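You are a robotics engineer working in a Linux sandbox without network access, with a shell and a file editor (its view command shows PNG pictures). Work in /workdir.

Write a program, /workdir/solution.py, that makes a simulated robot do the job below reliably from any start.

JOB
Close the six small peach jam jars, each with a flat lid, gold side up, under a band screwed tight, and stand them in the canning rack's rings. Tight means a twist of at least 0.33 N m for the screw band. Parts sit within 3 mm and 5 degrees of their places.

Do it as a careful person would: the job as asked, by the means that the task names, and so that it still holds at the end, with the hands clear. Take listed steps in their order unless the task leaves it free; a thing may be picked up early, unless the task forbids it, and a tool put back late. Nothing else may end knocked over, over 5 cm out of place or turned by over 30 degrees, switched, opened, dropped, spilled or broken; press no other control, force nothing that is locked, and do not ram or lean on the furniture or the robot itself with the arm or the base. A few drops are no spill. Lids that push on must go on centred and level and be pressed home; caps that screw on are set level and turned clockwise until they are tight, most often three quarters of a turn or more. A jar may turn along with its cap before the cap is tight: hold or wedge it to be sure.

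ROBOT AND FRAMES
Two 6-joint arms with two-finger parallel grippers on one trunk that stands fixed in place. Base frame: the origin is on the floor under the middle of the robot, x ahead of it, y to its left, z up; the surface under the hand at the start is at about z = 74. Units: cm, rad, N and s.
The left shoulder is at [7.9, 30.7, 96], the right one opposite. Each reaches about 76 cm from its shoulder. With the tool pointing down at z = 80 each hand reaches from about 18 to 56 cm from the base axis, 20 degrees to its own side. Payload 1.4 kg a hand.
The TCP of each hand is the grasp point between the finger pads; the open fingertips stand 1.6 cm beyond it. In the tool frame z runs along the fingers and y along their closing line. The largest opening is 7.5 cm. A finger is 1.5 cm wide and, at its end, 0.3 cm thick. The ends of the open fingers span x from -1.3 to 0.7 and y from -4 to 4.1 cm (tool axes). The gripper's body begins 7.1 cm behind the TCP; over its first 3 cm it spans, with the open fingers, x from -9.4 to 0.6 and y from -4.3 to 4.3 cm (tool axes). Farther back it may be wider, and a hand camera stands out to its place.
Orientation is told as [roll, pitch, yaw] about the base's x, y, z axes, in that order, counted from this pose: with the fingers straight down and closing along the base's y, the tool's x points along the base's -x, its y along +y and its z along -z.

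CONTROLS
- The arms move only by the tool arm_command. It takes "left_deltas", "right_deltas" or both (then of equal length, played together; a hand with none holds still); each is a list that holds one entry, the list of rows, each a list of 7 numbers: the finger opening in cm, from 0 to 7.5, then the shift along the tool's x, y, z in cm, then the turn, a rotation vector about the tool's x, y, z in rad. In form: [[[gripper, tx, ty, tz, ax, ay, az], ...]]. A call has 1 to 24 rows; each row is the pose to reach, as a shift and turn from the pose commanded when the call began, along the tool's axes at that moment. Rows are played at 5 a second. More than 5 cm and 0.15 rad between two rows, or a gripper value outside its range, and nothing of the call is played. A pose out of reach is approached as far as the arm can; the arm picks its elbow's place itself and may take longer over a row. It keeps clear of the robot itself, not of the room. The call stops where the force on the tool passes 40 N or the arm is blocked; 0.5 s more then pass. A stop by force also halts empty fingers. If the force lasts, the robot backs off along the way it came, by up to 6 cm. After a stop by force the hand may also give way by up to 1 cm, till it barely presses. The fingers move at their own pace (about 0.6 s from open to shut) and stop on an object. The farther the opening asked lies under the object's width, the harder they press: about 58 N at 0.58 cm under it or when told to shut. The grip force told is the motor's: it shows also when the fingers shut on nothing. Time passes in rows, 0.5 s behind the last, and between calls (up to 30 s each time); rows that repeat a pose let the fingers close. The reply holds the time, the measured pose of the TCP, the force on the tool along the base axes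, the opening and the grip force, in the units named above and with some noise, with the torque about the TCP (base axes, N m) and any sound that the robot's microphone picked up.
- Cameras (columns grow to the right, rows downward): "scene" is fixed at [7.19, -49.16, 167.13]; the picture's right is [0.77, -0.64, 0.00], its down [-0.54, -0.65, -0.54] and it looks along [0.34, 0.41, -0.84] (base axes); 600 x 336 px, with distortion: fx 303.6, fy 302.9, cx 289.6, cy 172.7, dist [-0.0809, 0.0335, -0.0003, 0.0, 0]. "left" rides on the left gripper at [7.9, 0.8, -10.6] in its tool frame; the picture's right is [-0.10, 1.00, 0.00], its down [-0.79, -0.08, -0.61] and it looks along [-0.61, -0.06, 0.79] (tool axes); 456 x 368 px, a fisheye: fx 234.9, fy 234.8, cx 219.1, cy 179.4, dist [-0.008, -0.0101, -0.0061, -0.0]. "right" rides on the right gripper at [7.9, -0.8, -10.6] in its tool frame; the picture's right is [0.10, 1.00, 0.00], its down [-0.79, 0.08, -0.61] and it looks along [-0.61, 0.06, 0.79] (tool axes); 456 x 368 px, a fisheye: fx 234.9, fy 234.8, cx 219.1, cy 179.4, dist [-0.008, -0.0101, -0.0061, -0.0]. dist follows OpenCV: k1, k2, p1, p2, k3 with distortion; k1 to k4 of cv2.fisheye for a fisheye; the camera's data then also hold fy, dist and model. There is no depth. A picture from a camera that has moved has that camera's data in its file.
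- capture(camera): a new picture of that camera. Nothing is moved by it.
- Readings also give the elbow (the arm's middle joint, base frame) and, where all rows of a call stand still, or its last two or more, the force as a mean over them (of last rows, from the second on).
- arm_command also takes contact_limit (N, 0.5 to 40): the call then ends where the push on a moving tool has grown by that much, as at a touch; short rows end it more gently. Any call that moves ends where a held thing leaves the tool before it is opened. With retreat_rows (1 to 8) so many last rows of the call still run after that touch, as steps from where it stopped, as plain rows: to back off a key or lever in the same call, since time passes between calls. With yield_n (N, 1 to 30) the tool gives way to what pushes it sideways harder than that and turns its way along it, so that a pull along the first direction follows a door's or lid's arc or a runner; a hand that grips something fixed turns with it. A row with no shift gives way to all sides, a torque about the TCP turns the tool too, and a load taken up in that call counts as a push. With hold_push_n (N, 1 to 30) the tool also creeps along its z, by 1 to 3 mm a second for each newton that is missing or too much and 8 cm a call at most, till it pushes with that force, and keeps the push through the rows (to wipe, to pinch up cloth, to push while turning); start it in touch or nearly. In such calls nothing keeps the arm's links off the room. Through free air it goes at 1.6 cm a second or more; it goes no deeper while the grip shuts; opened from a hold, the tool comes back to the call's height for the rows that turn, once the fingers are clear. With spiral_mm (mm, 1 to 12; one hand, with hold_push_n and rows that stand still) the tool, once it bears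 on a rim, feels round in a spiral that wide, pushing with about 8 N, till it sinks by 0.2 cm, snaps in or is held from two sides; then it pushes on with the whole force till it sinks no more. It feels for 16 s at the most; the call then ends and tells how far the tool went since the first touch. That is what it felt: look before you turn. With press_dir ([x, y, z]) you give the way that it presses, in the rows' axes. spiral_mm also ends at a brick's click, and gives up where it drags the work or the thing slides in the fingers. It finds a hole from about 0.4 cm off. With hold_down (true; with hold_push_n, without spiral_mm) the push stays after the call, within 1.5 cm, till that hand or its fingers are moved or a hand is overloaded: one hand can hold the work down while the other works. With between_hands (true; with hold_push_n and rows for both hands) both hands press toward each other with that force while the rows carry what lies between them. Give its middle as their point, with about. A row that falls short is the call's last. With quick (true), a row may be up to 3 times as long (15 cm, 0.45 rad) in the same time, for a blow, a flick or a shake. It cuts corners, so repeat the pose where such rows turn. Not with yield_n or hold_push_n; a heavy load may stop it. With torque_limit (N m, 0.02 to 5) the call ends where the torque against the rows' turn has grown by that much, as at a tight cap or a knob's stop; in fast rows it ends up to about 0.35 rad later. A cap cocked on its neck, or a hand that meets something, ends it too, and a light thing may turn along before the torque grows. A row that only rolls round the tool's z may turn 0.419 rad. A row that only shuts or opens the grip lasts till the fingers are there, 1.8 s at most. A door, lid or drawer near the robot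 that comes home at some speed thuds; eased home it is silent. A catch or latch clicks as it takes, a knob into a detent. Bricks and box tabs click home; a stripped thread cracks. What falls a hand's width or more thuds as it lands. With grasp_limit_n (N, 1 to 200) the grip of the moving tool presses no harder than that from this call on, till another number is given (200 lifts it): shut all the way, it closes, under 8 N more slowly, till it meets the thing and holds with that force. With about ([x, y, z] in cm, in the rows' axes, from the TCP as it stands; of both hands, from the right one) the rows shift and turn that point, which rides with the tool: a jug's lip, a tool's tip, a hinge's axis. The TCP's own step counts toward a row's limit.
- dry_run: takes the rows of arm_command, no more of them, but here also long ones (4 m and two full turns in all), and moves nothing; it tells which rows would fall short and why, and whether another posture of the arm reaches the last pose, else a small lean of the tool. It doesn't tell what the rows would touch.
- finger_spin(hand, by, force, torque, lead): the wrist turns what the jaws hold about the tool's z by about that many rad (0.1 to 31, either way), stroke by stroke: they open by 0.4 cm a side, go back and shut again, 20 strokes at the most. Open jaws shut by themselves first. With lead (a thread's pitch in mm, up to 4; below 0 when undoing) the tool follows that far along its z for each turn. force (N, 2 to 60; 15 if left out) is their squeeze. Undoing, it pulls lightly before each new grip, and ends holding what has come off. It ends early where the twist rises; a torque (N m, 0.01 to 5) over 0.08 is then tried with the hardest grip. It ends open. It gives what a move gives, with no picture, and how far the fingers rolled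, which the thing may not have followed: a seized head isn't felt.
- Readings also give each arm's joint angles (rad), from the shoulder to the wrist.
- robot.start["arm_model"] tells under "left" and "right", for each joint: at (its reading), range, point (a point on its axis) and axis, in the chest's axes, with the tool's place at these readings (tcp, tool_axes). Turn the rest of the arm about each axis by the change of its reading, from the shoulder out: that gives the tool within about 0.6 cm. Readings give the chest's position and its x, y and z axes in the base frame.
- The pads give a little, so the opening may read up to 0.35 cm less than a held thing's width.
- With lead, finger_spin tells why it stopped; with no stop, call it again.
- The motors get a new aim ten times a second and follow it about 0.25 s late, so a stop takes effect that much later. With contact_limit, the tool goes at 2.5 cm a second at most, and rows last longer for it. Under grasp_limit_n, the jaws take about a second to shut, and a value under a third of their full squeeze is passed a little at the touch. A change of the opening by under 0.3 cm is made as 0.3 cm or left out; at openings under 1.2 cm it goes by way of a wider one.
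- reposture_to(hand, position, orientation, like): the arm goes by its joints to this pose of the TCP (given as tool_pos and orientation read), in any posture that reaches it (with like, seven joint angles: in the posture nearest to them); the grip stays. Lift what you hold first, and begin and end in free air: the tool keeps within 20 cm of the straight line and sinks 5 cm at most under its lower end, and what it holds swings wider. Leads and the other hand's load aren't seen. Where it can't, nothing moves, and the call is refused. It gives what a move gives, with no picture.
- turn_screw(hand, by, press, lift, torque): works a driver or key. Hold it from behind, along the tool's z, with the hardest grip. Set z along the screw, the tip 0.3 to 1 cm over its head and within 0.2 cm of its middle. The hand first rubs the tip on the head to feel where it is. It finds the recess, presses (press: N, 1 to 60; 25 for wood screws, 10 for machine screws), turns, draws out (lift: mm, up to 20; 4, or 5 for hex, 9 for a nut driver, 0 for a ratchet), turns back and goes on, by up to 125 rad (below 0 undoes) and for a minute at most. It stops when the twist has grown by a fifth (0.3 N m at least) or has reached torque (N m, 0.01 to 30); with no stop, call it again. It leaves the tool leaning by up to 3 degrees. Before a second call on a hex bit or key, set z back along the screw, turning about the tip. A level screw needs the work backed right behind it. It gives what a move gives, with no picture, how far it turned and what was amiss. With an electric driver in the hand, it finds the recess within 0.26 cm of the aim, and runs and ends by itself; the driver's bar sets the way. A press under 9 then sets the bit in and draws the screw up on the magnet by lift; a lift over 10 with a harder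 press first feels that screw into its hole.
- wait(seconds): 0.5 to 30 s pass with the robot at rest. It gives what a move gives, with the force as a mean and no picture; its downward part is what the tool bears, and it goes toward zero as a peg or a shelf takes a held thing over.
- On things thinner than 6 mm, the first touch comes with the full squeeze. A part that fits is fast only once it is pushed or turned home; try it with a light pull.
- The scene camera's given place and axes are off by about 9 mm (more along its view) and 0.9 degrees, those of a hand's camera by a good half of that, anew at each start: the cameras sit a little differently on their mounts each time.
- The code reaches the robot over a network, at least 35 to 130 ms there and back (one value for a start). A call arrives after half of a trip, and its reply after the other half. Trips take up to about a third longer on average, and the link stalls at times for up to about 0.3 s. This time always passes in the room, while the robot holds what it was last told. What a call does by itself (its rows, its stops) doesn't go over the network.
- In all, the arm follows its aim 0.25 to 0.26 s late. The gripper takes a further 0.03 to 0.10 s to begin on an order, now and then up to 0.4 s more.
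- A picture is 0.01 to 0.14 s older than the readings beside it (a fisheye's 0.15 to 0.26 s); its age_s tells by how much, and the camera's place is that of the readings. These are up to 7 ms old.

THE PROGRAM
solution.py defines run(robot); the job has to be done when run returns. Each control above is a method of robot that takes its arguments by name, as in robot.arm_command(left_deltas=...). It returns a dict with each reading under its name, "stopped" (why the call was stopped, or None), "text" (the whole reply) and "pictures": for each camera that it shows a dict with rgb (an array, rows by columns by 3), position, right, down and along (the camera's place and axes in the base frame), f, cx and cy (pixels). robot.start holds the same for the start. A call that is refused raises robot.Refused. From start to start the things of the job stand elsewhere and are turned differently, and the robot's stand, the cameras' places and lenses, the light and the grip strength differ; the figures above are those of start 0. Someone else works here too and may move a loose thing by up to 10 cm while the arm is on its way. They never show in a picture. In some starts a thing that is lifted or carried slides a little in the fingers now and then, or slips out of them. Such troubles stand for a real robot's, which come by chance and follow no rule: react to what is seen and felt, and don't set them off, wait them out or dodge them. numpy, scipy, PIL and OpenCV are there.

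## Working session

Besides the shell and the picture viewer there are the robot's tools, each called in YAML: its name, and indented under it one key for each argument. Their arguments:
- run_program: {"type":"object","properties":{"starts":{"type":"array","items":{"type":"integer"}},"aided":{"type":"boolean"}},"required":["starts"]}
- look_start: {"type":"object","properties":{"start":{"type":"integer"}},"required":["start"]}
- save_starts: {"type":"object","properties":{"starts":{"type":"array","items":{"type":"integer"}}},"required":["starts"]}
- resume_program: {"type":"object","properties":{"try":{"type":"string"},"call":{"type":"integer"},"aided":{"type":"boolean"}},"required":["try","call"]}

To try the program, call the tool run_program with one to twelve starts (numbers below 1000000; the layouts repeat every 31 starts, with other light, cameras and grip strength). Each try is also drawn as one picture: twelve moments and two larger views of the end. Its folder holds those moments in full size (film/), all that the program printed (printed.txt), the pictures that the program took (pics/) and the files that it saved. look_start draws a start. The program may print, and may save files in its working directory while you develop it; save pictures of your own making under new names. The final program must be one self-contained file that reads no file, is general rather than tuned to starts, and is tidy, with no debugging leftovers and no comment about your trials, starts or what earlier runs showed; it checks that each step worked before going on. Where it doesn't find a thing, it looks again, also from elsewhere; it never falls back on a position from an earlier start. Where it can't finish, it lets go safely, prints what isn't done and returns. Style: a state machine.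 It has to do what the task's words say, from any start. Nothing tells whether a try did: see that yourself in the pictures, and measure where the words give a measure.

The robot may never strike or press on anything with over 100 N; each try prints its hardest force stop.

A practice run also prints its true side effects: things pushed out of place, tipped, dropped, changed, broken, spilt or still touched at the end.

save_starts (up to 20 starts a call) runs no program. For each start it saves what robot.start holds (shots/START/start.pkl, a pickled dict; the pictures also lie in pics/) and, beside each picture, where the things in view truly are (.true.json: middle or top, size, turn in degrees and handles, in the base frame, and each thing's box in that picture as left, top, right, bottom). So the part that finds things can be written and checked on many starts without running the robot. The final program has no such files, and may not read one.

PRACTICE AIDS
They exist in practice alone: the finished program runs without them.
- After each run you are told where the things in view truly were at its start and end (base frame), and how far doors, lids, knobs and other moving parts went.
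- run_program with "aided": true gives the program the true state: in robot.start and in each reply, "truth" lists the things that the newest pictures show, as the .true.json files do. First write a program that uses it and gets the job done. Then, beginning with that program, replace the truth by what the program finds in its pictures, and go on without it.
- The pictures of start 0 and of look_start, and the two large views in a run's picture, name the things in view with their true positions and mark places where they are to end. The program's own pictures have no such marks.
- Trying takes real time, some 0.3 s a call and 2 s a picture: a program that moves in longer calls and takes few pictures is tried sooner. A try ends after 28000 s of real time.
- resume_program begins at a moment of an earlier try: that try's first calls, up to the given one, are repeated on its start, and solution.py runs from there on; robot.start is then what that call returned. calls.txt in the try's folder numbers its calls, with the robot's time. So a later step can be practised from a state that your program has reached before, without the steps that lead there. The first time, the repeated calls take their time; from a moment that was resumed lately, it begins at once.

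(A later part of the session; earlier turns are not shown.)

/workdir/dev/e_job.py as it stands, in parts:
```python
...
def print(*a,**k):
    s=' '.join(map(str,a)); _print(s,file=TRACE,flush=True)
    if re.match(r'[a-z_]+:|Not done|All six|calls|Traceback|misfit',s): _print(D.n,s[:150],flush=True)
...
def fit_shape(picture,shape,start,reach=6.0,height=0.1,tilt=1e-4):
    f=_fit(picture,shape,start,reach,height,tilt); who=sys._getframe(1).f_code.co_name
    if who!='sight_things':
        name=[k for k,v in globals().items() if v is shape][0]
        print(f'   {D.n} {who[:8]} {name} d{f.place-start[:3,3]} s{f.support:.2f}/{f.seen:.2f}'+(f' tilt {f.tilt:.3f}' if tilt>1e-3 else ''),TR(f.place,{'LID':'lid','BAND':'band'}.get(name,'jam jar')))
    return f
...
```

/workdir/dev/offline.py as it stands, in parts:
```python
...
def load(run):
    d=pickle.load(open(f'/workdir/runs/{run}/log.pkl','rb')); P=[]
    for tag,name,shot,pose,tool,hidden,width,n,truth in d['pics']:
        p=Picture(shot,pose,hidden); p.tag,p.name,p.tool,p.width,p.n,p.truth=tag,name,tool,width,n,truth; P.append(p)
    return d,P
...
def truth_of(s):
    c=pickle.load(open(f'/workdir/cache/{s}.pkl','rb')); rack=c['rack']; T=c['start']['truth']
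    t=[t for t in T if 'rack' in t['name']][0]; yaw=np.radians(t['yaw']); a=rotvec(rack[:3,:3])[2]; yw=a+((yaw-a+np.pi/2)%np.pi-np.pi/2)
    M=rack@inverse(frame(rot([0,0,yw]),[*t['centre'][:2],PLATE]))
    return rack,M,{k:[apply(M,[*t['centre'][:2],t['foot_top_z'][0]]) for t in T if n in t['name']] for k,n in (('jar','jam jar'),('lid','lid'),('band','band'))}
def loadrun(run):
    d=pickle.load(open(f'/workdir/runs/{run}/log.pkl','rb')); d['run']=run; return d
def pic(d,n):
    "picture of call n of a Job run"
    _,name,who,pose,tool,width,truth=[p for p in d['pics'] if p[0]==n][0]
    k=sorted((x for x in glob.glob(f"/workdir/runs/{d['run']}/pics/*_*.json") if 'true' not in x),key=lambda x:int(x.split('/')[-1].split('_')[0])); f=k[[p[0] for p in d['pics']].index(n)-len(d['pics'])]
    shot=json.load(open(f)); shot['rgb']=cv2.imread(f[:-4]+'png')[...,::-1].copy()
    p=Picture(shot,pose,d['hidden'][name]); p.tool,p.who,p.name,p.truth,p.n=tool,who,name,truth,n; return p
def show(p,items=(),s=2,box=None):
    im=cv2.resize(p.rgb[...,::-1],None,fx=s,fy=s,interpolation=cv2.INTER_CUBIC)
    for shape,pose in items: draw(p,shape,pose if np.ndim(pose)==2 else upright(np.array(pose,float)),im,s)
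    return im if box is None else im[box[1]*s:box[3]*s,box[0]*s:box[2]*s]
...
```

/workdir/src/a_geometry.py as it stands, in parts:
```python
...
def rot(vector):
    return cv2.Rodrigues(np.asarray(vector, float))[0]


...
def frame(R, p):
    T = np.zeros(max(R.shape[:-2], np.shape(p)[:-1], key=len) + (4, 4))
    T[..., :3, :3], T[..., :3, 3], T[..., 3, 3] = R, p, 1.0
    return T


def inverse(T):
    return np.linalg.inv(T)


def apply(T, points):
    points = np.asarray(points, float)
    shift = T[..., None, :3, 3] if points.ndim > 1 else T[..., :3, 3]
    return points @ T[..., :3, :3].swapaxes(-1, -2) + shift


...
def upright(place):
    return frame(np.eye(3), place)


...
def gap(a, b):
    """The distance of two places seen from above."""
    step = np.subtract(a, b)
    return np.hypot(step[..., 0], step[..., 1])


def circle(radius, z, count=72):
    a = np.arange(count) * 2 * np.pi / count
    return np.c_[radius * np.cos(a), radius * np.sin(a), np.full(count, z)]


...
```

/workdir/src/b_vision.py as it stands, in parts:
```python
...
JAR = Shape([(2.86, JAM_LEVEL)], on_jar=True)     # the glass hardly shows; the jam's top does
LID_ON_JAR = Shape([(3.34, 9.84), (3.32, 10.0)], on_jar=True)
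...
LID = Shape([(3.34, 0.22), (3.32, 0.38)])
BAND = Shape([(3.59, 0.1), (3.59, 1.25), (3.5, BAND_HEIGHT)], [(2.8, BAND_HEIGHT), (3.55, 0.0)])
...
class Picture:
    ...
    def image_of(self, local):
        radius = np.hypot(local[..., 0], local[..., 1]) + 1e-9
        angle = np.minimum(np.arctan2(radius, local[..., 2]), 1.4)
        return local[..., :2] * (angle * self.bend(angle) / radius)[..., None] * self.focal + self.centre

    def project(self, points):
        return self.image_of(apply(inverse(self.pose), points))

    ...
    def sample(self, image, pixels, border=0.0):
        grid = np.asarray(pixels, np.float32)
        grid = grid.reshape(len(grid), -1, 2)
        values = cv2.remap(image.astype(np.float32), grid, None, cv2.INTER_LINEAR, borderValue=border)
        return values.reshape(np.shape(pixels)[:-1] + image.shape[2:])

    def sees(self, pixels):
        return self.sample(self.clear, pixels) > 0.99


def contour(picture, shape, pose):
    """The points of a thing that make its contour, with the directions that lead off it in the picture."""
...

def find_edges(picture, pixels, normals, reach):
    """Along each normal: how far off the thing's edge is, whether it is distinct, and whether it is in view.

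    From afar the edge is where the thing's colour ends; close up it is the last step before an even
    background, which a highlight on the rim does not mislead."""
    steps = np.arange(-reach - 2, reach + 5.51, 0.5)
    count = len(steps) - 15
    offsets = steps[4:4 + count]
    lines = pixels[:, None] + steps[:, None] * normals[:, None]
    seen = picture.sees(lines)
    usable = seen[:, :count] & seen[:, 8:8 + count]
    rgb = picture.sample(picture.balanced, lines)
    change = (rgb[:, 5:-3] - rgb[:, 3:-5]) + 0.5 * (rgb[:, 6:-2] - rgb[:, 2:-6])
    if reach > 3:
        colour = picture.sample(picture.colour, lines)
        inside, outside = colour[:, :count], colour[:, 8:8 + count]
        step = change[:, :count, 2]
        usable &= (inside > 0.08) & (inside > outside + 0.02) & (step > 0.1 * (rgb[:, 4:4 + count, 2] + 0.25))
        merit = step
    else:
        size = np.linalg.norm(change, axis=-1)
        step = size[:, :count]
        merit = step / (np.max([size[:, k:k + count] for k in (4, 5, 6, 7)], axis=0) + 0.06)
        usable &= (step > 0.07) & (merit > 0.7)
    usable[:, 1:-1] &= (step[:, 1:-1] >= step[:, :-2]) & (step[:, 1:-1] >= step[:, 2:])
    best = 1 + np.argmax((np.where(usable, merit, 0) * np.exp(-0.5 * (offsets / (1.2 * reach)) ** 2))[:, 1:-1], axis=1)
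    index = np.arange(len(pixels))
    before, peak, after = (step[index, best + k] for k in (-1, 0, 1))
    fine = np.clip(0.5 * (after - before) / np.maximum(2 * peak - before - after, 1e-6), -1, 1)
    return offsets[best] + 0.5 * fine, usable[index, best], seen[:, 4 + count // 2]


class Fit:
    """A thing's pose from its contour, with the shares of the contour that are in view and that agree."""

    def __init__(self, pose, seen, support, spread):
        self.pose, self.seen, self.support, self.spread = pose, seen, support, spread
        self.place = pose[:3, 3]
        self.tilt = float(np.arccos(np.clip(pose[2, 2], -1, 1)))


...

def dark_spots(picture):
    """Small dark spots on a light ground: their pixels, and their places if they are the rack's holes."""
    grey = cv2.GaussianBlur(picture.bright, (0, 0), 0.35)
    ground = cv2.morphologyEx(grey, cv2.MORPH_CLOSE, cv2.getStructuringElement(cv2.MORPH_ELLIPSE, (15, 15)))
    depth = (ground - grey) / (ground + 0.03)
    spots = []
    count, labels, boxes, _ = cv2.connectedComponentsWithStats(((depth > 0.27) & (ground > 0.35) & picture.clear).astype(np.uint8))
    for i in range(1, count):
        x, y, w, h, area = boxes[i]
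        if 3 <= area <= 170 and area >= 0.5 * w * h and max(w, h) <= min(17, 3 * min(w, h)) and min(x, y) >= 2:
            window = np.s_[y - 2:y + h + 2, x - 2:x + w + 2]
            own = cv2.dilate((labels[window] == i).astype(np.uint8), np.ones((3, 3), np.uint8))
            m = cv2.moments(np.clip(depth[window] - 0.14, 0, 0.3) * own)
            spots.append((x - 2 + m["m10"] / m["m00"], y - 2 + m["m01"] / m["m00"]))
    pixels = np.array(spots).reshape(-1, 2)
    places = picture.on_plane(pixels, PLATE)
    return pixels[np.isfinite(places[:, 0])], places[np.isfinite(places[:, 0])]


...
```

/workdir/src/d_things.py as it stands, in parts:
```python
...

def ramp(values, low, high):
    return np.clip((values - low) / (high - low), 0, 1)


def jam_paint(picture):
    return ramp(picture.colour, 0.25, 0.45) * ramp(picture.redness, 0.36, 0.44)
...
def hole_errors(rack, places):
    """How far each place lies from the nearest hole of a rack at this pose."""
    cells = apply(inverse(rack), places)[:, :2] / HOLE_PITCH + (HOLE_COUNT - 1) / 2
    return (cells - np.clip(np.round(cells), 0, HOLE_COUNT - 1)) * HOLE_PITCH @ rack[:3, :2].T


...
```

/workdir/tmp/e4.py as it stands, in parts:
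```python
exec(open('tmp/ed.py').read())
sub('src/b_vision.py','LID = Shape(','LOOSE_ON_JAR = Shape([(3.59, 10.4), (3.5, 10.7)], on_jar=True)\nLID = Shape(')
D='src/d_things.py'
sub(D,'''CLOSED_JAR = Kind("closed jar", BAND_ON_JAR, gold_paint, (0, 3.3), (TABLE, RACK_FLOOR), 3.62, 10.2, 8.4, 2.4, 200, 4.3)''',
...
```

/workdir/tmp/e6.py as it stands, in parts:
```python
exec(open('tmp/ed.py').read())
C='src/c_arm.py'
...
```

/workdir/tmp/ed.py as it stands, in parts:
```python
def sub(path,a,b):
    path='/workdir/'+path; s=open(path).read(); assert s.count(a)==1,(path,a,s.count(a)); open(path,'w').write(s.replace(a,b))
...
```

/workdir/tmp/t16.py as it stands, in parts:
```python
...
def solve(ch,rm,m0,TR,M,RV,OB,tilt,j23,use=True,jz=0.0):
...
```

```bash
cd /workdir && cat runs/023_start3/trace.txt | cut -c1-170; cat tmp/v.py
```

```text
0 CALIBRATE 
8 SURVEY 
   {'open jar': 6, 'lid': 6, 'band': 6} ledge 15.9
40 SHIFT left open jar [63.33 20.09 74.  ] lean 0.60 0.0 > [30.53 -6.01 74.  ] 0.0
   42 locate JAR d[ 0.09 -0.28  0.01] s0.65/1.00 true-est [ 0.17  0.03 -0.01] t0
   44 last_loo JAR d[ 0.    0.19 -0.01] s0.57/1.00 true-est [ 0.17 -0.16 -0.01] t0
   51 grasp  [63.44 19.93 74.01] F[-1.2  0.1  1. ] M[-0.03 -0.1   0.01] w6.63
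   53 lift  [63.16 20.15 75.42] F[ 6.  -1.9 -5.8] M[0.04 0.03 0.07] w6.63
   60 release [30.52 -5.98 74.25]  F[-0.7  2.8  4. ] M[ 0.07 -0.03  0.09] w6.63
62 PUT_LID right lid [ 47.48 -35.27  75.8 ] lean 0.30 0.0 > [30.52 -5.98 83.7 ] 0.0
   66 locate LID d[ 0.11 -0.05  0.07] s0.70/1.00 true-est [-0.32 -0.14 -0.07] t0
   68 last_loo LID d[ 0.16 -0.22  0.02] s0.60/1.00 true-est [-0.48  0.09 -0.09] t0
   75 grasp  [ 47.66 -35.5   75.88] F[-1.   0.5  0.4] M[-0.01  0.02  0.03] w6.57
   76 lift  [ 47.36 -35.47  77.81] F[ 0.3 -0.2  0.2] M[-0.03  0.02  0.  ] w6.57
   77 check_ho LID d[ 0.25 -0.1   0.01] s0.57/1.00 true-est [-0.64  0.23 -0.11] t1
   79 locate JAR d[-0.03  0.29 -0.02] s0.87/1.00 true-est [ 0.07 -0.05  0.02] t0
   79 check_ho LID d[-0.03 -0.02 -0.  ] s0.66/1.00 true-est [-0.39 -0.29  0.04] t1
   84 hover_over  [30.45 -5.7  84.64] F[ 0.2 -0.4 -0.5] M[ 0.01 -0.01 -0.01] w6.57
   85 jam [ 0.07 -0.07  0.  ] true-est [-0.01  0.02  0.02] t0
   88 press_down 83.55467688414325 [30.56 -5.86 83.55] F[ 0.2 -0.6  5.9] M[ 0.06  0.03 -0.04] w6.57
   90 release [30.6  -5.82 83.59]  F[-1.2 -0.8  2.6] M[ 0.   -0.01 -0.02] w6.57
   94 locate LID_ON_JAR d[-0.41 -0.27  0.06] s1.00/1.00 true-est [ 0.48  0.23 -0.04] t0
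94 PUT_BAND right band [ 31.03 -19.03  74.  ] lean 0.00 0.0 > [30.07 -5.97 83.34] 1.9
   96 locate BAND d[ 0.11 -0.36  0.09] s0.60/1.00 true-est [ 0.04  0.14 -0.09] t0
   98 last_loo BAND d[ 0.03 -0.04  0.03] s0.74/1.00 true-est [ 0.    0.18 -0.12] t0
   108 grasp  [ 31.21 -19.53  74.1 ] F[-0.6 -0.1  0.2] M[ 0.    0.   -0.01] w7.22
   109 lift  [ 31.19 -19.59  76.42] F[-0.5  0.4 -0.7] M[-0.02 -0.04  0.01] w7.22
   110 check_ho BAND d[0.05 0.02 0.02] s0.53/0.92 true-est [-0.07  0.13 -0.04] t0
   113 locate LID_ON_JAR d[-0.07 -0.11  0.14] s0.86/1.00 true-est [ 0.55  0.34 -0.18] t0
   113 check_ho BAND d[ 0.2  -0.43 -0.  ] s0.25/0.93 true-est [-0.06  0.43  0.06] t0
   113 check_ho BAND d[ 0.15 -0.47 -0.09] s0.37/0.94 tilt 0.037 true-est [-0.01  0.46  0.15] t0
   115 hover_over  [29.99 -6.12 84.56] F[-0.2 -0.8 -0.1] M[0.   0.   0.01] w7.22
   119 press_down 83.94015946518428 [29.95 -6.13 83.94] F[-1.2 -0.1 12.9] M[-0.33  0.15 -0.02] w7.22
   123 locate LID_ON_JAR d[0.49 0.26 0.02] s1.00/1.00 true-est [ 0.06  0.08 -0.2 ] t0
   123 check_ho BAND d[-0.01  0.04 -0.01] s0.31/0.94 true-est [0.01 0.41 0.07] t2
   123 check_ho BAND d[-0.09  0.04 -0.11] s0.34/0.93 tilt 0.014 true-est [0.09 0.41 0.17] t2
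put_band: the band does not sit well in the fingers
123 RECOVER 
   138 release [ 31.33 -19.3   74.21]  F[-0.3 -0.8  0.2] M[0.01 0.02 0.01] w7.22
141 SURVEY 
   {'open jar': 5, 'jar with a lid': 1, 'lid': 5, 'band': 6} ledge 15.9
173 PUT_BAND right band [ 34.36 -39.04  74.  ] lean 0.00 0.0 > [30.48 -5.47 83.3 ] 1.9
   175 locate BAND d[0.08 0.04 0.12] s0.67/1.00 
   177 last_loo BAND d[-0.01 -0.14  0.07] s0.71/0.99 
   181 grasp  [ 34.39 -39.2   74.16] F[-0.1  1.   0. ] M[-0.01  0.   -0.03] w7.19
   182 lift  [ 34.02 -38.97  76.2 ] F[-0.5  0.1 -0.6] M[ 0.03 -0.03  0.02] w7.19
   183 check_ho BAND d[0.03 0.01 0.02] s0.63/0.92 
   186 locate LID_ON_JAR d[ 0.04 -0.36  0.12] s1.00/1.00 true-est [ 0.03  0.09 -0.12] t0
   186 check_ho BAND d[ 0.03 -0.21  0.  ] s0.23/0.94 true-est [  6.78   9.78 -16.21] t0
   186 check_ho BAND d[ 0.17 -0.49 -0.01] s0.30/0.93 tilt 0.059 
put_band: the band does not sit well in the fingers
186 RECOVER 
   198 release [ 34.7  -39.14  74.32]  F[-1.1  0.  -0.2] M[ 0.03  0.03 -0.01] w7.19
201 SURVEY 
   {'open jar': 5, 'jar with a lid': 1, 'lid': 5, 'band': 6} ledge 15.9
233 PUT_BAND right band [31.1  6.1 74. ] lean 0.00 0.0 > [30.48 -5.46 83.3 ] 1.9
   236 locate BAND d[ 0.1  -0.22  0.01] s0.80/1.00 true-est [ 0.1   0.08 -0.01] t0
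   238 last_loo BAND d[0. 0. 0.] s0.00/1.00 true-est [ 2.62  8.95 -0.01] t0
put_band: the band has moved
238 RECOVER 
calls 238 setbacks 3 cpu 11
# v.py run scale box n n n ...
exec(open('dev/offline.py').read())
d=loadrun(sys.argv[1]); s=int(sys.argv[2]); box=None if sys.argv[3]=='-' else tuple(map(int,sys.argv[3].split(',')))
ims=[show(pic(d,int(n)),[],s,box) for n in sys.argv[4:]]
per=max(1,1400//ims[0].shape[1]); ims+=[0*ims[0]]*(-len(ims)%per if len(ims)>per else 0)
cv2.imwrite('tmp/a.png',np.vstack([np.hstack(ims[i:i+per]) for i in range(0,len(ims),per)]))
```

```bash
cd /workdir && cat > tmp/p1.py <<'E'
exec(open('dev/offline.py').read())
d=loadrun('023_start3')
ims=[]
for n,near in ((66,[47.5,-35.3,75.8]),(68,[47.5,-35.3,75.8]),(77,[47.4,-35.4,77.8]),(79,None)):
    p=pic(d,n)
    if near is None: near=p.tool[:3,3]
    L=[apply(d['M'],[*t['centre'][:2],t['foot_top_z'][0]]) for t in p.truth if 'lid' in t['name']]; t=min(L,key=lambda c:np.linalg.norm(c-near))
    im=show(p,[(LID,t)],4); u=p.project(t)
    ims.append(cv2.getRectSubPix(im,(680,560),((u+.5)*4).tolist()))
cv2.imwrite('tmp/a.png',np.vstack([np.hstack(ims[:2]),np.hstack(ims[2:])]))
E
python tmp/p1.py
```

```text
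(no output)
```

View /workdir/tmp/a.png

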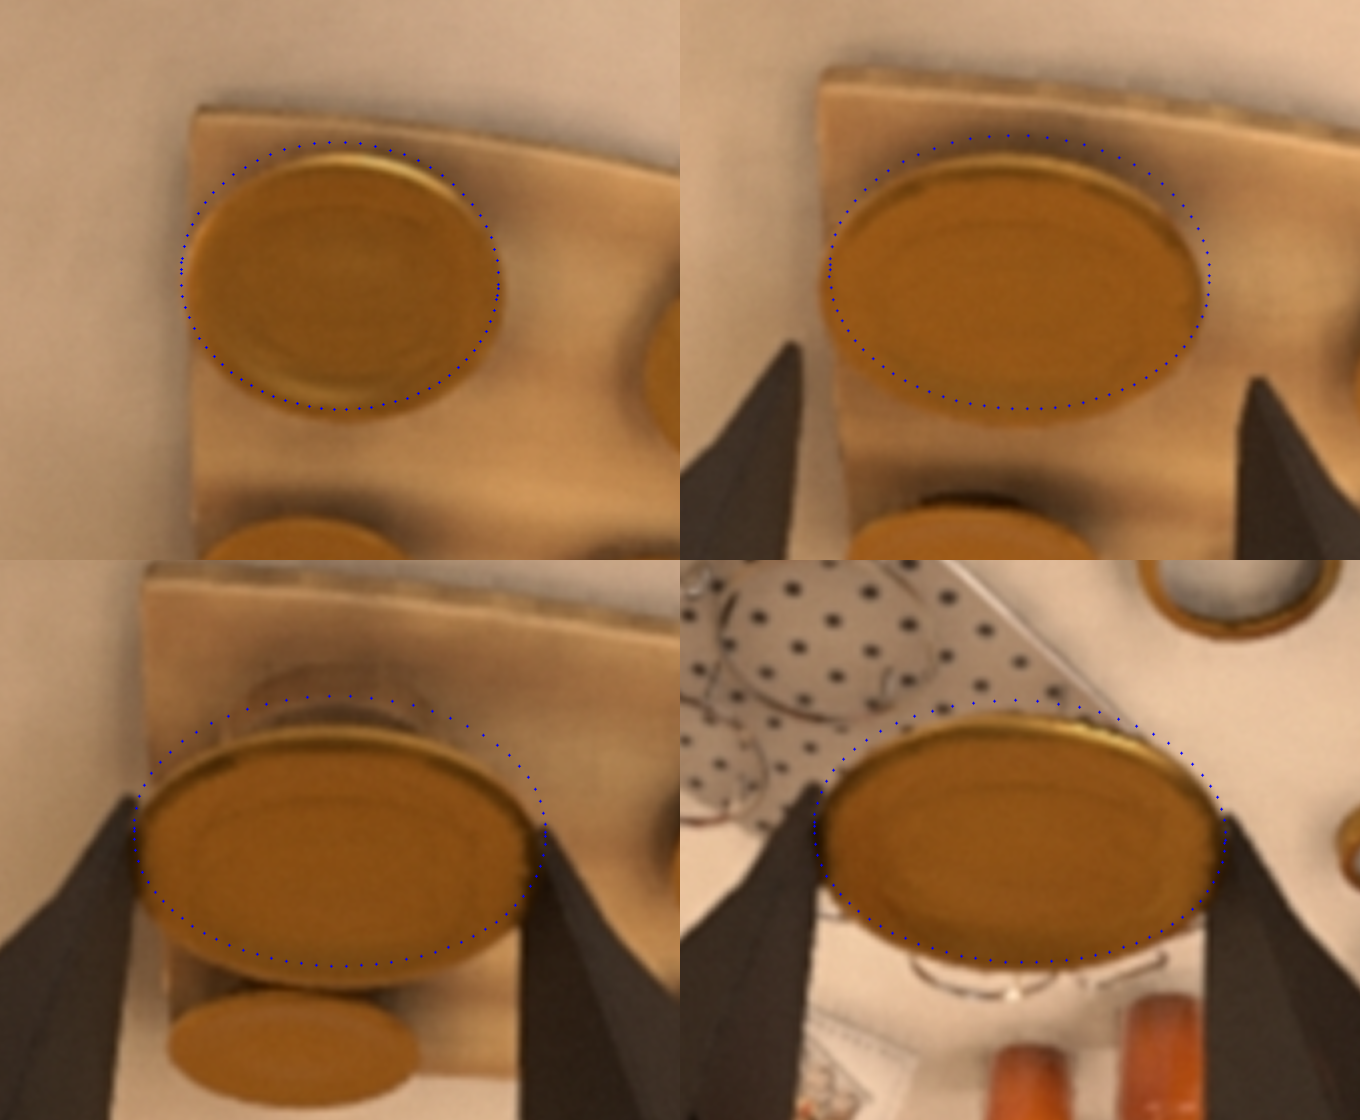

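```bash
cd /workdir && cat > tmp/p1.py <<'E'
exec(open('dev/offline.py').read())
d=loadrun('023_start3'); rack=pickle.load(open('cache/3.pkl','rb'))['rack']
for n,name,who,pose,tool,w,truth in d['pics']:
    if name!='right' or n<60 or who=='overview': continue
    p=pic(d,n); px,pl=dark_spots(p); e=hole_errors(rack,pl); ok=np.linalg.norm(e,axis=1)<0.7
    s=f"{n} {who} lean {np.arccos(-tool[2,2]):.2f} holes {ok.sum()} {np.median(e[ok],axis=0) if ok.sum()>8 else ''}"
    if ok.sum()>25:
        H=pl[ok]-e[ok]; f=least_squares(lambda x:(p.image_of(apply(inverse(frame(rot(x[3:])@pose[:3,:3],pose[:3,3]+x[:3])),H))-px[ok]).ravel(),np.zeros(6),loss='soft_l1',f_scale=.3)
        s+=f" cam corr {f.x[:3]} {np.degrees(f.x[3:])} res {np.median(abs(f.fun)):.2f}"
    print(s)
    for t in p.truth:
        if 'lid' in t['name']:
            c=apply(d['M'],[*t['centre'][:2],t['foot_top_z'][0]]); dist=np.linalg.norm(c-pose[:3,3])
            if dist>32: continue
            f=fit_shape(p,LID,upright(c),reach=8,height=0.02); g=fit_shape(p,LID,f.pose,reach=3,height=5)
            if f.support>.5 and f.seen>.8: print('     lid',c,'dist %.0f'%dist,'est-true',f.place-c,'s%.2f'%f.support,' free',g.place-c,'s%.2f'%g.support)
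print([t for t in p.truth if 'lid' in t['name']][0])
E
python tmp/p1.py
```

```text
66 locate lean 0.31 holes 1 
     lid [ 50.42 -15.7   75.8 ] dist 29 est-true [0.28 0.8  0.  ] s0.66  free [-0.16  0.17  0.48] s0.92
     lid [ 48.8  -25.58  75.8 ] dist 23 est-true [0.42 0.39 0.  ] s0.55  free [0.04 0.15 0.42] s0.84
     lid [ 47.27 -35.46  75.8 ] dist 20 est-true [0.38 0.14 0.  ] s0.66  free [0.13 0.12 0.32] s0.83
     lid [ 58.68 -27.1   75.8 ] dist 29 est-true [0.6  0.34 0.  ] s0.56  free [0.17 0.22 0.39] s0.77
     lid [ 57.15 -36.98  75.8 ] dist 27 est-true [0.59 0.08 0.  ] s0.92  free [0.31 0.13 0.26] s0.95
68 grasp lean 0.31 holes 0 
     lid [ 47.27 -35.46  75.8 ] dist 17 est-true [ 0.58 -0.28  0.  ] s0.61  free [ 0.05 -0.13  0.4 ] s0.81
     lid [ 57.15 -36.98  75.8 ] dist 25 est-true [ 0.9  -0.33  0.  ] s0.72  free [ 0.32 -0.16  0.33] s0.95
77 take lean 0.29 holes 0 
     lid [ 46.97 -35.35  77.7 ] dist 15 est-true [ 0.79 -0.03  0.  ] s0.53  free [ 0.71 -0.01  0.08] s0.62
     lid [ 57.15 -36.98  75.8 ] dist 25 est-true [ 1.03 -0.22  0.  ] s0.61  free [ 0.27 -0.03  0.41] s0.92
79 locate lean 0.30 holes 41 [-0.14  0.19  0.  ] cam corr [ 0.06 -0.09 -0.11] [-0.09 -0.21 -0.09] res 0.06
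     lid [32.59 -2.96 92.2 ] dist 15 est-true [ 0.35  0.27 -0.  ] s0.71  free [ 0.42  0.32 -0.06] s0.74
85 lay_lid lean 0.30 holes 16 [-0.12  0.07  0.  ]
90 let_go lean 0.30 holes 13 [-0.11 -0.02  0.  ]
94 locate lean 0.16 holes 56 [-0.21  0.12  0.  ] cam corr [ 0.07  0.03 -0.06] [-0.28 -0.3  -0.02] res 0.12
     lid [30.15 -6.03 83.6 ] dist 20 est-true [-0.05  0.1   0.  ] s0.96  free [-0.07  0.08  0.07] s0.97
96 locate lean 0.00 holes 9 [0.13 0.02 0.  ]
98 grasp lean 0.00 holes 0 
110 take lean 0.00 holes 1 
113 locate lean 0.01 holes 17 [-0.29 -0.1   0.  ]
     lid [30.15 -6.03 83.6 ] dist 21 est-true [-0.2  -0.09  0.  ] s0.62  free [-0.13 -0.05  0.31] s0.88
123 locate lean 0.04 holes 16 [-0.25 -0.08  0.  ]
     lid [30.55 -5.74 83.6 ] dist 20 est-true [-0.06 -0.06  0.01] s0.92  free [-0.06 -0.08  0.22] s1.00
138 let_go lean 0.04 holes 0 
175 locate lean 0.00 holes 0 
     lid [ 48.8  -25.58  75.8 ] dist 30 est-true [0.71 0.56 0.  ] s0.58  free [-0.04  0.2   0.61] s0.96
177 grasp lean 0.00 holes 0 
183 take lean 0.01 holes 0 
186 locate lean 0.01 holes 18 [-0.21 -0.1   0.  ]
     lid [30.55 -5.74 83.6 ] dist 20 est-true [-0.03 -0.08  0.01] s0.89  free [-0.03 -0.1   0.21] s1.00
198 let_go lean 0.01 holes 0 
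236 locate lean 0.15 holes 82 [-0.17  0.03  0.  ] cam corr [-0.01 -0.01  0.07] [-0.11 -0.17  0.  ] res 0.05
238 grasp lean 0.00 holes 49 [-0.1  -0.25  0.  ] cam corr [-0.17  0.14  0.02] [-0.17 -0.38  0.33] res 0.06
{'name': 'flat jam lid', 'centre': [50.9, -15.1, 76.0], 'size': [6.7, 6.7, 0.4], 'yaw': 172.0, 'tilt': 0, 'foot_top_z': [75.8, 76.2]}
```

```bash
cd /workdir && cat > tmp/p2.py <<'E'
exec(open('dev/offline.py').read())
d=loadrun('023_start3')
for n,name,who,pose,tool,w,truth in d['pics']:
    if n in (79,85,90,94,96,113,123,186):
        print(n,[(t['name'][-6:],t['centre'],t['tilt'],t['foot_top_z'],t['yaw']) for t in truth if gap(t['centre'],[30.9,-5.4])<3])
ims=[show(pic(d,n),[],3,(110,60,330,290)) for n in (85,90,94,113,123,186)]
cv2.imwrite('tmp/a.png',np.vstack([np.hstack(ims[:2]),np.hstack(ims[2:4])]))
E
python tmp/p2.py
```

```text
Traceback (most recent call last):
  File "/workdir/tmp/p2.py", line 5, in <module>
    print(n,[(t['name'][-6:],t['centre'],t['tilt'],t['foot_top_z'],t['yaw']) for t in truth if gap(t['centre'],[30.9,-5.4])<3])
                                                                                               ~~~^^^^^^^^^^^^^^^^^^^^^^^^^
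  File "/workdir/src/a_geometry.py", line 78, in gap
    step = np.subtract(a, b)
ValueError: operands could not be broadcast together with shapes (3,) (2,) 
```

View /workdir/tmp/a.png

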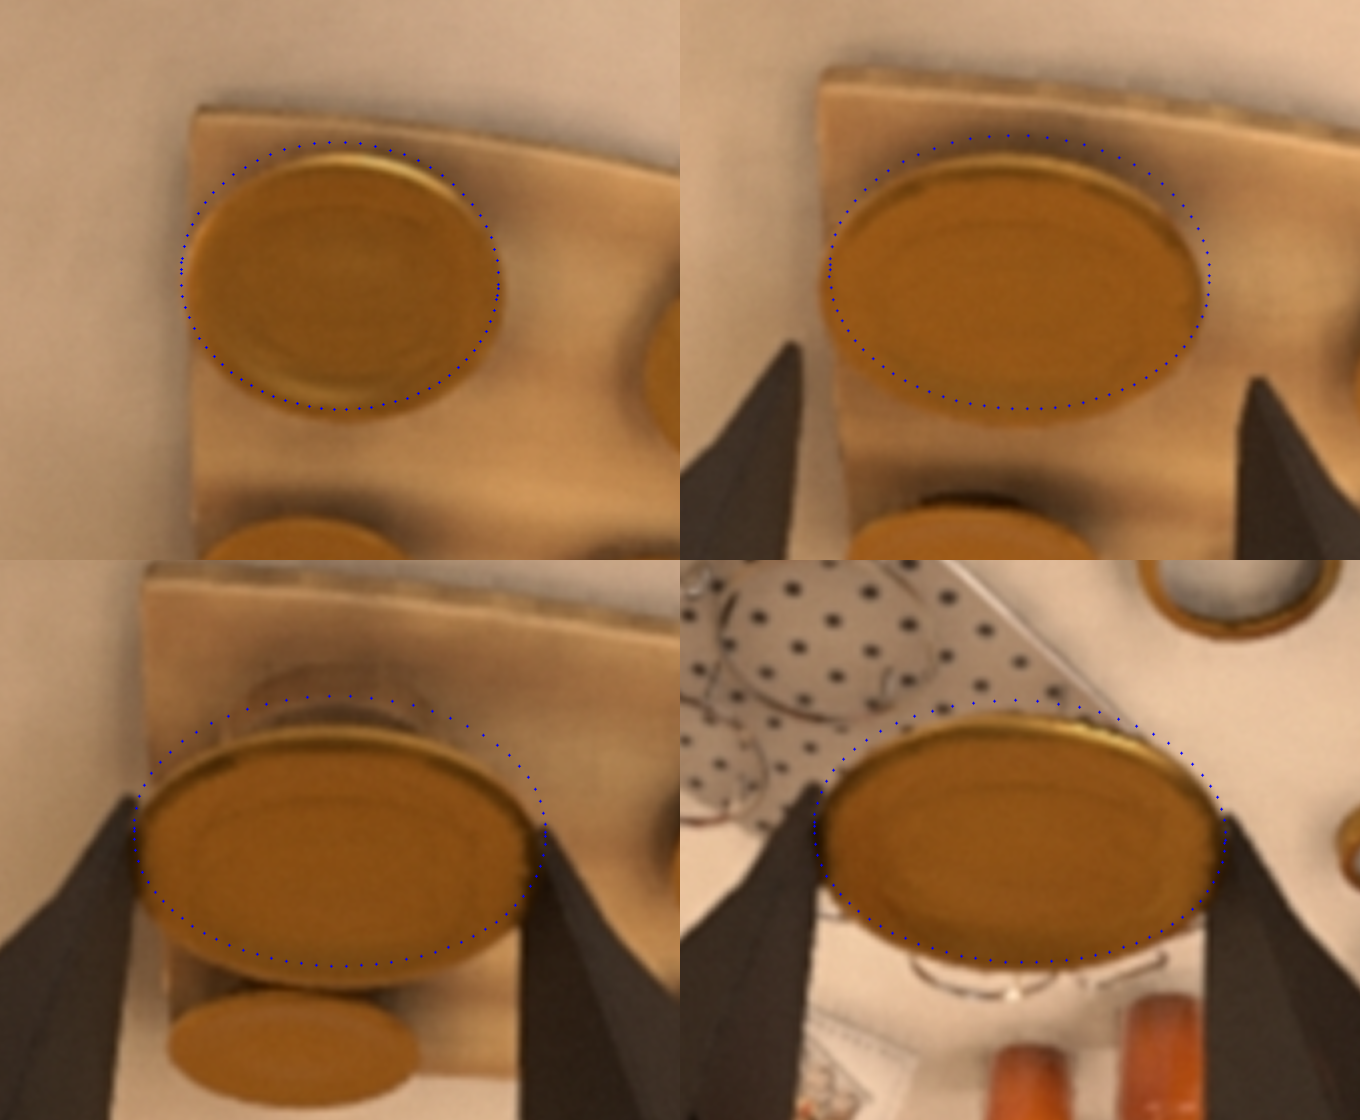

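```bash
cd /workdir && sed -i 's/\[30.9,-5.4\]/[30.9,-5.4,0]/; s/\[\],3,(110,60,330,290)/[],2,(110,60,330,290)/; s/np.vstack(.*/np.vstack([np.hstack(ims[:3]),np.hstack(ims[3:])]))/' tmp/p2.py && rm tmp/a.png && python tmp/p2.py
```

```text
79 [('am jar', [30.9, -5.4, 78.9], 0, [74.0, 83.8], 142.0)]
85 [('am lid', [30.4, -5.6, 85.0], 0, [84.7, 85.2], -136.0), ('am jar', [30.9, -5.4, 78.9], 0, [74.0, 83.8], 142.0)]
90 [('am lid', [30.5, -5.7, 83.9], 3, [83.6, 84.3], -136.0), ('am jar', [30.9, -5.4, 78.9], 0, [74.0, 83.8], 142.0)]
94 [('am lid', [30.5, -5.7, 83.9], 2, [83.6, 84.3], -136.0), ('am jar', [30.9, -5.4, 78.9], 0, [74.0, 83.8], 142.0)]
96 [('am lid', [30.5, -5.7, 83.9], 2, [83.6, 84.3], -136.0), ('am jar', [30.9, -5.4, 78.9], 0, [74.0, 83.8], 142.0)]
113 [('am lid', [30.5, -5.7, 83.9], 2, [83.6, 84.3], -136.0), ('am jar', [30.9, -5.4, 78.9], 0, [74.0, 83.8], 142.0)]
123 [('am lid', [30.9, -5.4, 83.8], 0, [83.6, 84.0], -136.0), ('am jar', [30.9, -5.4, 78.9], 0, [74.0, 83.8], 142.0)]
186 [('am lid', [30.9, -5.4, 83.8], 0, [83.6, 84.0], -136.0), ('am jar', [30.9, -5.4, 78.9], 0, [74.0, 83.8], 142.0)]
```

View /workdir/tmp/a.png

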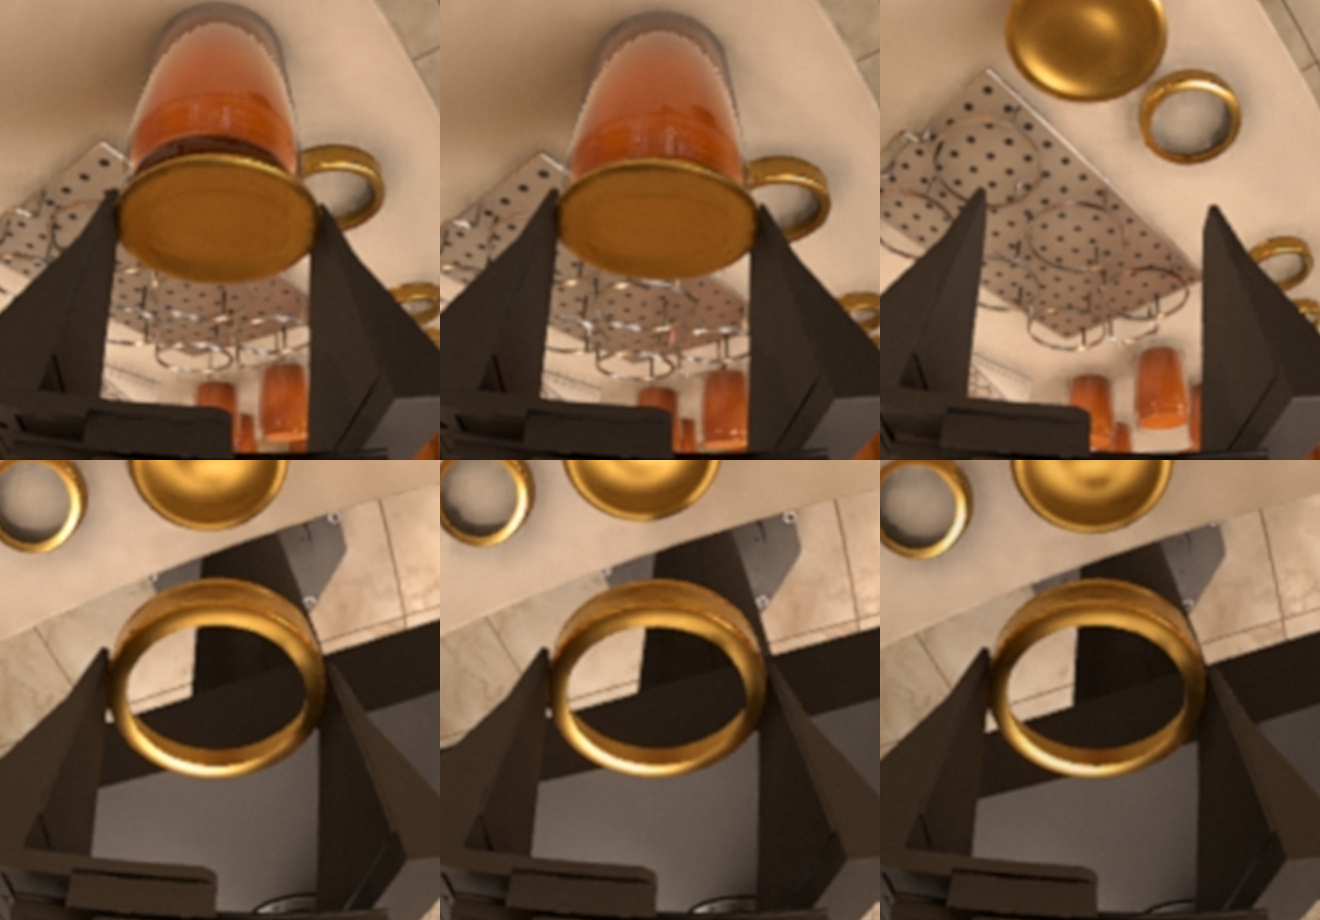

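```bash
cd /workdir && cat > tmp/p3.py <<'E'
exec(open('dev/offline.py').read())
for s in (0,2,3,4,7,11,13,14,17,18):
    d=loadrun(f'022_start{s}'); rack,M,T=truth_of(s); P=[pic(d,x[0]) for x in d['pics'] if x[2]=='overview']; out=f'{s}:'
    for key,shape in (('lid',LID),('band',BAND),('jar',JAR)):
        rows=[];zs=[]
        for i,c in enumerate(T[key]):
            for p in P:
                cam=p.pose[:3,3]
                if gap(cam,c)>35: continue
                f=fit_shape(p,shape,upright(c),reach=5,height=.01)
                if f.support>.6 and f.seen>.9:
                    k=(c-cam)[:2]/(cam[2]-c[2]-shape.outline[-1][0,2]); rows.append((i,p.name,k,(f.place-c)[:2]))
                    zs.append(fit_shape(p,shape,f.pose,reach=3,height=5).place[2]-c[2])
        ids=sorted({r[:2] for r in rows}); A=np.zeros((2*len(rows),2*len(ids)+1)); b=np.zeros(len(A))
        for j,r in enumerate(rows): m=ids.index(r[:2]); A[2*j:2*j+2,2*m:2*m+2]=np.eye(2); A[2*j:2*j+2,-1]=r[2]; b[2*j:2*j+2]=r[3]
        if len(rows)<len(ids)+3: continue
        f=least_squares(lambda x:A@x-b,np.zeros(A.shape[1]),loss='soft_l1',f_scale=.1)
        out+=f'  {key} n{len(rows)} dz {f.x[-1]:+.2f} res {np.sqrt((f.fun**2).sum()/(len(b)-len(f.x))):.2f} size-dz {np.median(zs):+.2f}'
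    print(out)
E
python tmp/p3.py
```

```text
0:  lid n27 dz +0.23 res 0.12 size-dz +0.14  band n11 dz +0.07 res 0.08 size-dz +0.14  jar n20 dz -0.22 res 0.09 size-dz -0.17
2:  lid n17 dz +0.18 res 0.12 size-dz -0.00  band n13 dz -0.05 res 0.06 size-dz +0.13  jar n23 dz -0.08 res 0.13 size-dz -0.12
3:  lid n23 dz +0.34 res 0.18 size-dz -0.06  band n12 dz -0.00 res 0.13 size-dz -0.01  jar n18 dz -0.20 res 0.15 size-dz -0.17
4:  lid n22 dz +0.13 res 0.15 size-dz +0.06  band n9 dz +0.02 res 0.09 size-dz +0.10  jar n19 dz -0.14 res 0.09 size-dz -0.24
7:  lid n24 dz +0.29 res 0.16 size-dz +0.14  band n13 dz +0.11 res 0.09 size-dz +0.16  jar n19 dz -0.12 res 0.21 size-dz -0.09
11:  lid n23 dz +0.17 res 0.12 size-dz +0.26  band n8 dz -0.17 res 0.08 size-dz -0.00  jar n26 dz -0.00 res 0.10 size-dz -0.18
13:  lid n23 dz -0.14 res 0.16 size-dz +0.15  band n12 dz -0.12 res 0.09 size-dz +0.23  jar n25 dz -0.08 res 0.11 size-dz -0.17
14:  lid n28 dz +0.29 res 0.10 size-dz +0.09  band n8 dz +0.05 res 0.09 size-dz +0.10  jar n23 dz +0.11 res 0.10 size-dz -0.08
17:  lid n17 dz +0.33 res 0.16 size-dz -0.21  band n12 dz +0.14 res 0.13 size-dz +0.05  jar n26 dz -0.24 res 0.09 size-dz -0.21
18:  lid n23 dz +0.17 res 0.13 size-dz +0.35  band n11 dz -0.01 res 0.09 size-dz +0.15  jar n18 dz -0.02 res 0.10 size-dz -0.30
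```

```bash
cd /workdir && cat tmp/ed.py && cp src/b_vision.py tmp/old_vision.py && cat > tmp/e7.py <<'E'
exec(open('tmp/ed.py').read())
s=open('src/b_vision.py').read()
a=s.index('def find_edges('); b=s.index('def dark_spots(')
s=s[:a]+'''def find_edges(picture, pixels, normals, reach):
    """Along each normal, in half pixels: how much each place looks like the thing's edge, its exact offset,
    and whether the contour is in view there.

    The edge is the last step before an even background, which a highlight on the rim does not mislead."""
    steps = np.arange(-reach - 4, reach + 5.51, 0.5)
    lines = pixels[:, None] + steps[:, None] * normals[:, None]
    seen, colour, rgb = picture.sees(lines), picture.sample(picture.colour, lines), picture.sample(picture.balanced, lines)
    change = np.linalg.norm(rgb[:, 3:-1] - rgb[:, 1:-3] + 0.5 * (rgb[:, 4:] - rgb[:, :-4]), axis=-1)
    here = np.arange(8, len(steps) - 11)
    before, step, after = (change[:, here - 2 + k] for k in (-1, 0, 1))
    beyond = np.max([change[:, here - 2 + k] for k in (4, 5, 6, 7)], axis=0)
    inside, outside = np.maximum(colour[:, here - 3], colour[:, here - 8]), colour[:, here + 4]
    marks = ramp(step / (beyond + 0.06), 0.55, 1.3) * (0.3 + 0.7 * ramp(inside - outside, 0.0, 0.15)) * (inside > 0.08)
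    marks *= (step > 0.07) & (step >= before) & (step >= after) & seen[:, here - 4] & seen[:, here + 4]
    fine = np.clip(0.5 * (after - before) / np.maximum(2 * step - before - after, 1e-6), -1, 1)
    return marks, steps[here] + 0.5 * fine, seen[:, here[len(here) // 2]]


def best_shift(marks, J, reach):
    """The shift that lays the most of the contour on edges; J tells how it moves each point along its normal."""
    sizes, axes = np.linalg.eigh(2 * J.T @ J / len(J))
    grid = np.mgrid[-reach:reach + 0.1:0.5, -reach:reach + 0.1:0.5].reshape(2, -1).T
    shifts = grid / np.sqrt(sizes) @ axes.T
    marks = cv2.GaussianBlur(np.pad(marks, ((0, 0), (4, 4))), (9, 1), 1.3)
    index = np.clip(np.round(2 * (shifts @ J.T + reach)).astype(int) + 4, 0, marks.shape[1] - 1)
    scores = marks[np.arange(len(J)), index].sum(axis=1) * (1 - 0.1 * np.sum(grid ** 2, axis=1) / reach ** 2)
    return shifts[np.argmax(scores)]


class Fit:
    """A thing's pose from its contour, with the shares of the contour that are in view and that agree."""

    def __init__(self, pose, seen, support):
        self.pose, self.seen, self.support = pose, seen, support
        self.place = pose[:3, 3]
        self.tilt = float(np.arccos(np.clip(pose[2, 2], -1, 1)))


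def fit_shape(picture, shape, start, reach=6.0, height=0.1, tilt=1e-4):
    """Fit a shape's contour to the picture; height and tilt tell how far these may be from the start's."""
    state = np.zeros(5)

    def placed(x):
        return frame(rot([x[3], x[4], 0]) @ start[:3, :3], start[:3, 3] + x[:3])

    for span, freedom in ((reach, None), (3.0, 0.3), (2.0, 1.0), (2.0, 1.0)):
        points, normals = contour(picture, shape, placed(state))
        pixels = picture.project(apply(placed(state), points))
        marks, offsets, seen = find_edges(picture, pixels, normals, span)
        distinct = marks.any(axis=1)
        if distinct.sum() < 10:
            return Fit(placed(state), seen.mean(), 0.0)
        J = np.stack([np.sum((picture.project(apply(placed(state + d), points)) - pixels) * normals, axis=1) / 1e-3
                      for d in 1e-3 * np.eye(5)], axis=1)
        if freedom is None:
            state[:2] = best_shift(marks, J[:, :2], span)
            continue
        offsets = offsets[np.arange(len(J)), np.argmax(marks * np.exp(-0.5 * (offsets / span) ** 2), axis=1)]
        prior = 1 / np.array([5.0, 5.0, height * freedom, tilt * freedom, tilt * freedom])
        step = np.zeros(5)
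        for width in (span / 2, 0.7, 0.5, 0.5):
            weight = distinct / (1 + ((offsets - J @ step) / width) ** 2) ** 2
            normal = J.T @ (J * weight[:, None]) + np.diag(prior ** 2)
            step = np.linalg.solve(normal, J.T @ (weight * offsets) - prior ** 2 * state)
        state += step
    tolerance = max(0.8, 0.07 * np.linalg.norm(J[:, :2], axis=1).max())
    agree = distinct & (np.abs(offsets - J @ step) < tolerance)
    return Fit(placed(state), seen.mean(), agree.sum() / max(seen.sum(), 1))


'''+s[b:]
open('src/b_vision.py','w').write(s)
sub('src/d_things.py','''def ramp(values, low, high):
    return np.clip((values - low) / (high - low), 0, 1)


''','')
sub('src/a_geometry.py','def circle(','''def ramp(values, low, high):
    return np.clip((values - low) / (high - low), 0, 1)


def circle(''')
E
python tmp/e7.py; cat > tmp/p1.py <<'E'
exec(open('dev/offline.py').read())
d=loadrun('023_start3'); rng=np.random.default_rng(0)
for n,key,shape in ((42,'jam jar',JAR),(44,'jam jar',JAR),(79,'jam jar',JAR),(66,'lid',LID),(68,'lid',LID),(77,'lid',LID),(79,'lid',LID),(85,'lid',LID),(94,'lid',LID_ON_JAR),(113,'lid',LID_ON_JAR),(123,'lid',LID_ON_JAR),(96,'band',BAND),(98,'band',BAND),(110,'band',BAND),(113,'band',BAND),(123,'band',BAND),(236,'band',BAND)):
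    p=pic(d,n); L=[apply(d['M'],[*t['centre'][:2],t['foot_top_z'][0]]) for t in p.truth if key in t['name']]; c=min(L,key=lambda c:np.linalg.norm(c-apply(p.tool,[0,0,2])))
    if shape is LID_ON_JAR: c[2]=74
    t=time.time(); F=[fit_shape(p,shape,upright(c+[*rng.normal(0,.25,2),0]),reach=10,height=.03) for _ in range(6)]; t=(time.time()-t)/6
    E=np.array([f.place-c for f in F]); g=fit_shape(p,shape,F[0].pose,reach=3,height=5)
    print(n,key,np.median(E,0),'sd %.2f'%E.std(0).max(),'s',np.array([f.support for f in F])[:3],' free',g.place-c,'s%.2f %.3fs'%(g.support,t))
E
python tmp/p1.py; python tmp/p3.py
```

```text
def sub(path,a,b):
    path='/workdir/'+path; s=open(path).read(); assert s.count(a)==1,(path,a,s.count(a)); open(path,'w').write(s.replace(a,b))
def cut(path,a,b,new):
    path='/workdir/'+path; s=open(path).read(); assert s.count(a)==1,(path,a,s.count(a)); i=s.index(a); j=s.index(b,i+1) if b else len(s); open(path,'w').write(s[:i]+new+s[j:])
42 jam jar [-0.15 -0.04  0.  ] sd 0.00 s [0.68 0.68 0.71]  free [-0.25 -0.01  0.08] s0.72 0.005s
44 jam jar [-0.16  0.15 -0.  ] sd 0.00 s [0.64 0.67 0.64]  free [-0.16  0.16  0.  ] s0.67 0.005s
79 jam jar [-0.08  0.04 -0.  ] sd 0.00 s [0.85 0.8  0.83]  free [-0.02  0.1  -0.13] s0.87 0.004s
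66 lid [0.38 0.14 0.01] sd 0.00 s [0.66 0.66 0.67]  free [0.14 0.12 0.31] s0.82 0.005s
68 lid [ 0.6  -0.06  0.  ] sd 0.08 s [0.63 0.68 0.67]  free [ 0.24 -0.12  0.28] s0.82 0.005s
77 lid [ 0.77 -0.24  0.01] sd 0.10 s [0.63 0.65 0.65]  free [ 0.72 -0.01  0.07] s0.63 0.005s
79 lid [ 0.36  0.27 -0.  ] sd 0.00 s [0.74 0.75 0.74]  free [ 0.4   0.3  -0.05] s0.75 0.005s
85 lid [0.16 0.24 0.01] sd 0.02 s [0.57 0.57 0.6 ]  free [0.09 0.06 0.14] s0.74 0.005s
94 lid [-0.07  0.08  0.01] sd 0.00 s [1. 1. 1.]  free [-0.11  0.02  0.13] s1.00 0.005s
113 lid [-0.19 -0.08  0.01] sd 0.00 s [0.65 0.64 0.65]  free [-0.13 -0.05  0.29] s0.90 0.006s
123 lid [-0.06 -0.05  0.02] sd 0.00 s [0.93 0.94 0.94]  free [-0.06 -0.08  0.2 ] s1.00 0.006s
96 band [ 0.01 -0.12  0.01] sd 0.00 s [0.57 0.58 0.57]  free [-0.08 -0.16  0.19] s0.66 0.008s
98 band [ 0.04 -0.14  0.03] sd 0.00 s [0.76 0.75 0.75]  free [-0.03 -0.2   0.18] s0.89 0.008s
110 band [ 0.1  -0.13  0.02] sd 0.03 s [0.75 0.71 0.71]  free [ 0.01 -0.14  0.16] s0.87 0.008s
113 band [-0.12 -0.03  0.02] sd 0.00 s [0.77 0.77 0.76]  free [-0.06 -0.05  0.13] s0.78 0.008s
123 band [-0.2  -0.07  0.01] sd 0.05 s [0.67 0.67 0.74]  free [-0.13 -0.07  0.11] s0.78 0.008s
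236 band [-0.1  -0.08  0.  ] sd 0.00 s [0.83 0.83 0.82]  free [-0.1  -0.08  0.01] s0.84 0.008s
0:  lid n27 dz +0.22 res 0.12 size-dz +0.23  band n11 dz +0.07 res 0.08 size-dz +0.14  jar n20 dz -0.22 res 0.09 size-dz -0.17
2:  lid n17 dz +0.18 res 0.12 size-dz +0.01  band n13 dz -0.05 res 0.06 size-dz +0.12  jar n23 dz -0.08 res 0.13 size-dz -0.13
3:  lid n23 dz +0.33 res 0.18 size-dz -0.08  band n12 dz -0.00 res 0.13 size-dz -0.00  jar n18 dz -0.20 res 0.15 size-dz -0.16
4:  lid n22 dz +0.12 res 0.15 size-dz +0.07  band n9 dz +0.02 res 0.09 size-dz +0.06  jar n20 dz -0.14 res 0.09 size-dz -0.32
7:  lid n24 dz +0.30 res 0.16 size-dz +0.13  band n13 dz +0.11 res 0.09 size-dz +0.14  jar n19 dz -0.13 res 0.09 size-dz -0.13
11:  lid n23 dz +0.17 res 0.12 size-dz +0.31  band n8 dz -0.17 res 0.08 size-dz -0.01  jar n26 dz -0.01 res 0.10 size-dz -0.16
13:  lid n25 dz -0.12 res 0.18 size-dz +0.10  band n12 dz -0.12 res 0.09 size-dz +0.22  jar n25 dz -0.08 res 0.11 size-dz -0.19
14:  lid n28 dz +0.29 res 0.10 size-dz +0.25  band n8 dz +0.05 res 0.09 size-dz +0.10  jar n23 dz +0.11 res 0.10 size-dz -0.08
17:  lid n17 dz +0.28 res 0.16 size-dz -0.19  band n12 dz +0.14 res 0.13 size-dz +0.03  jar n26 dz -0.24 res 0.09 size-dz -0.19
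18:  lid n23 dz +0.17 res 0.13 size-dz +0.34  band n11 dz -0.01 res 0.09 size-dz +0.16  jar n18 dz -0.03 res 0.10 size-dz -0.34
```

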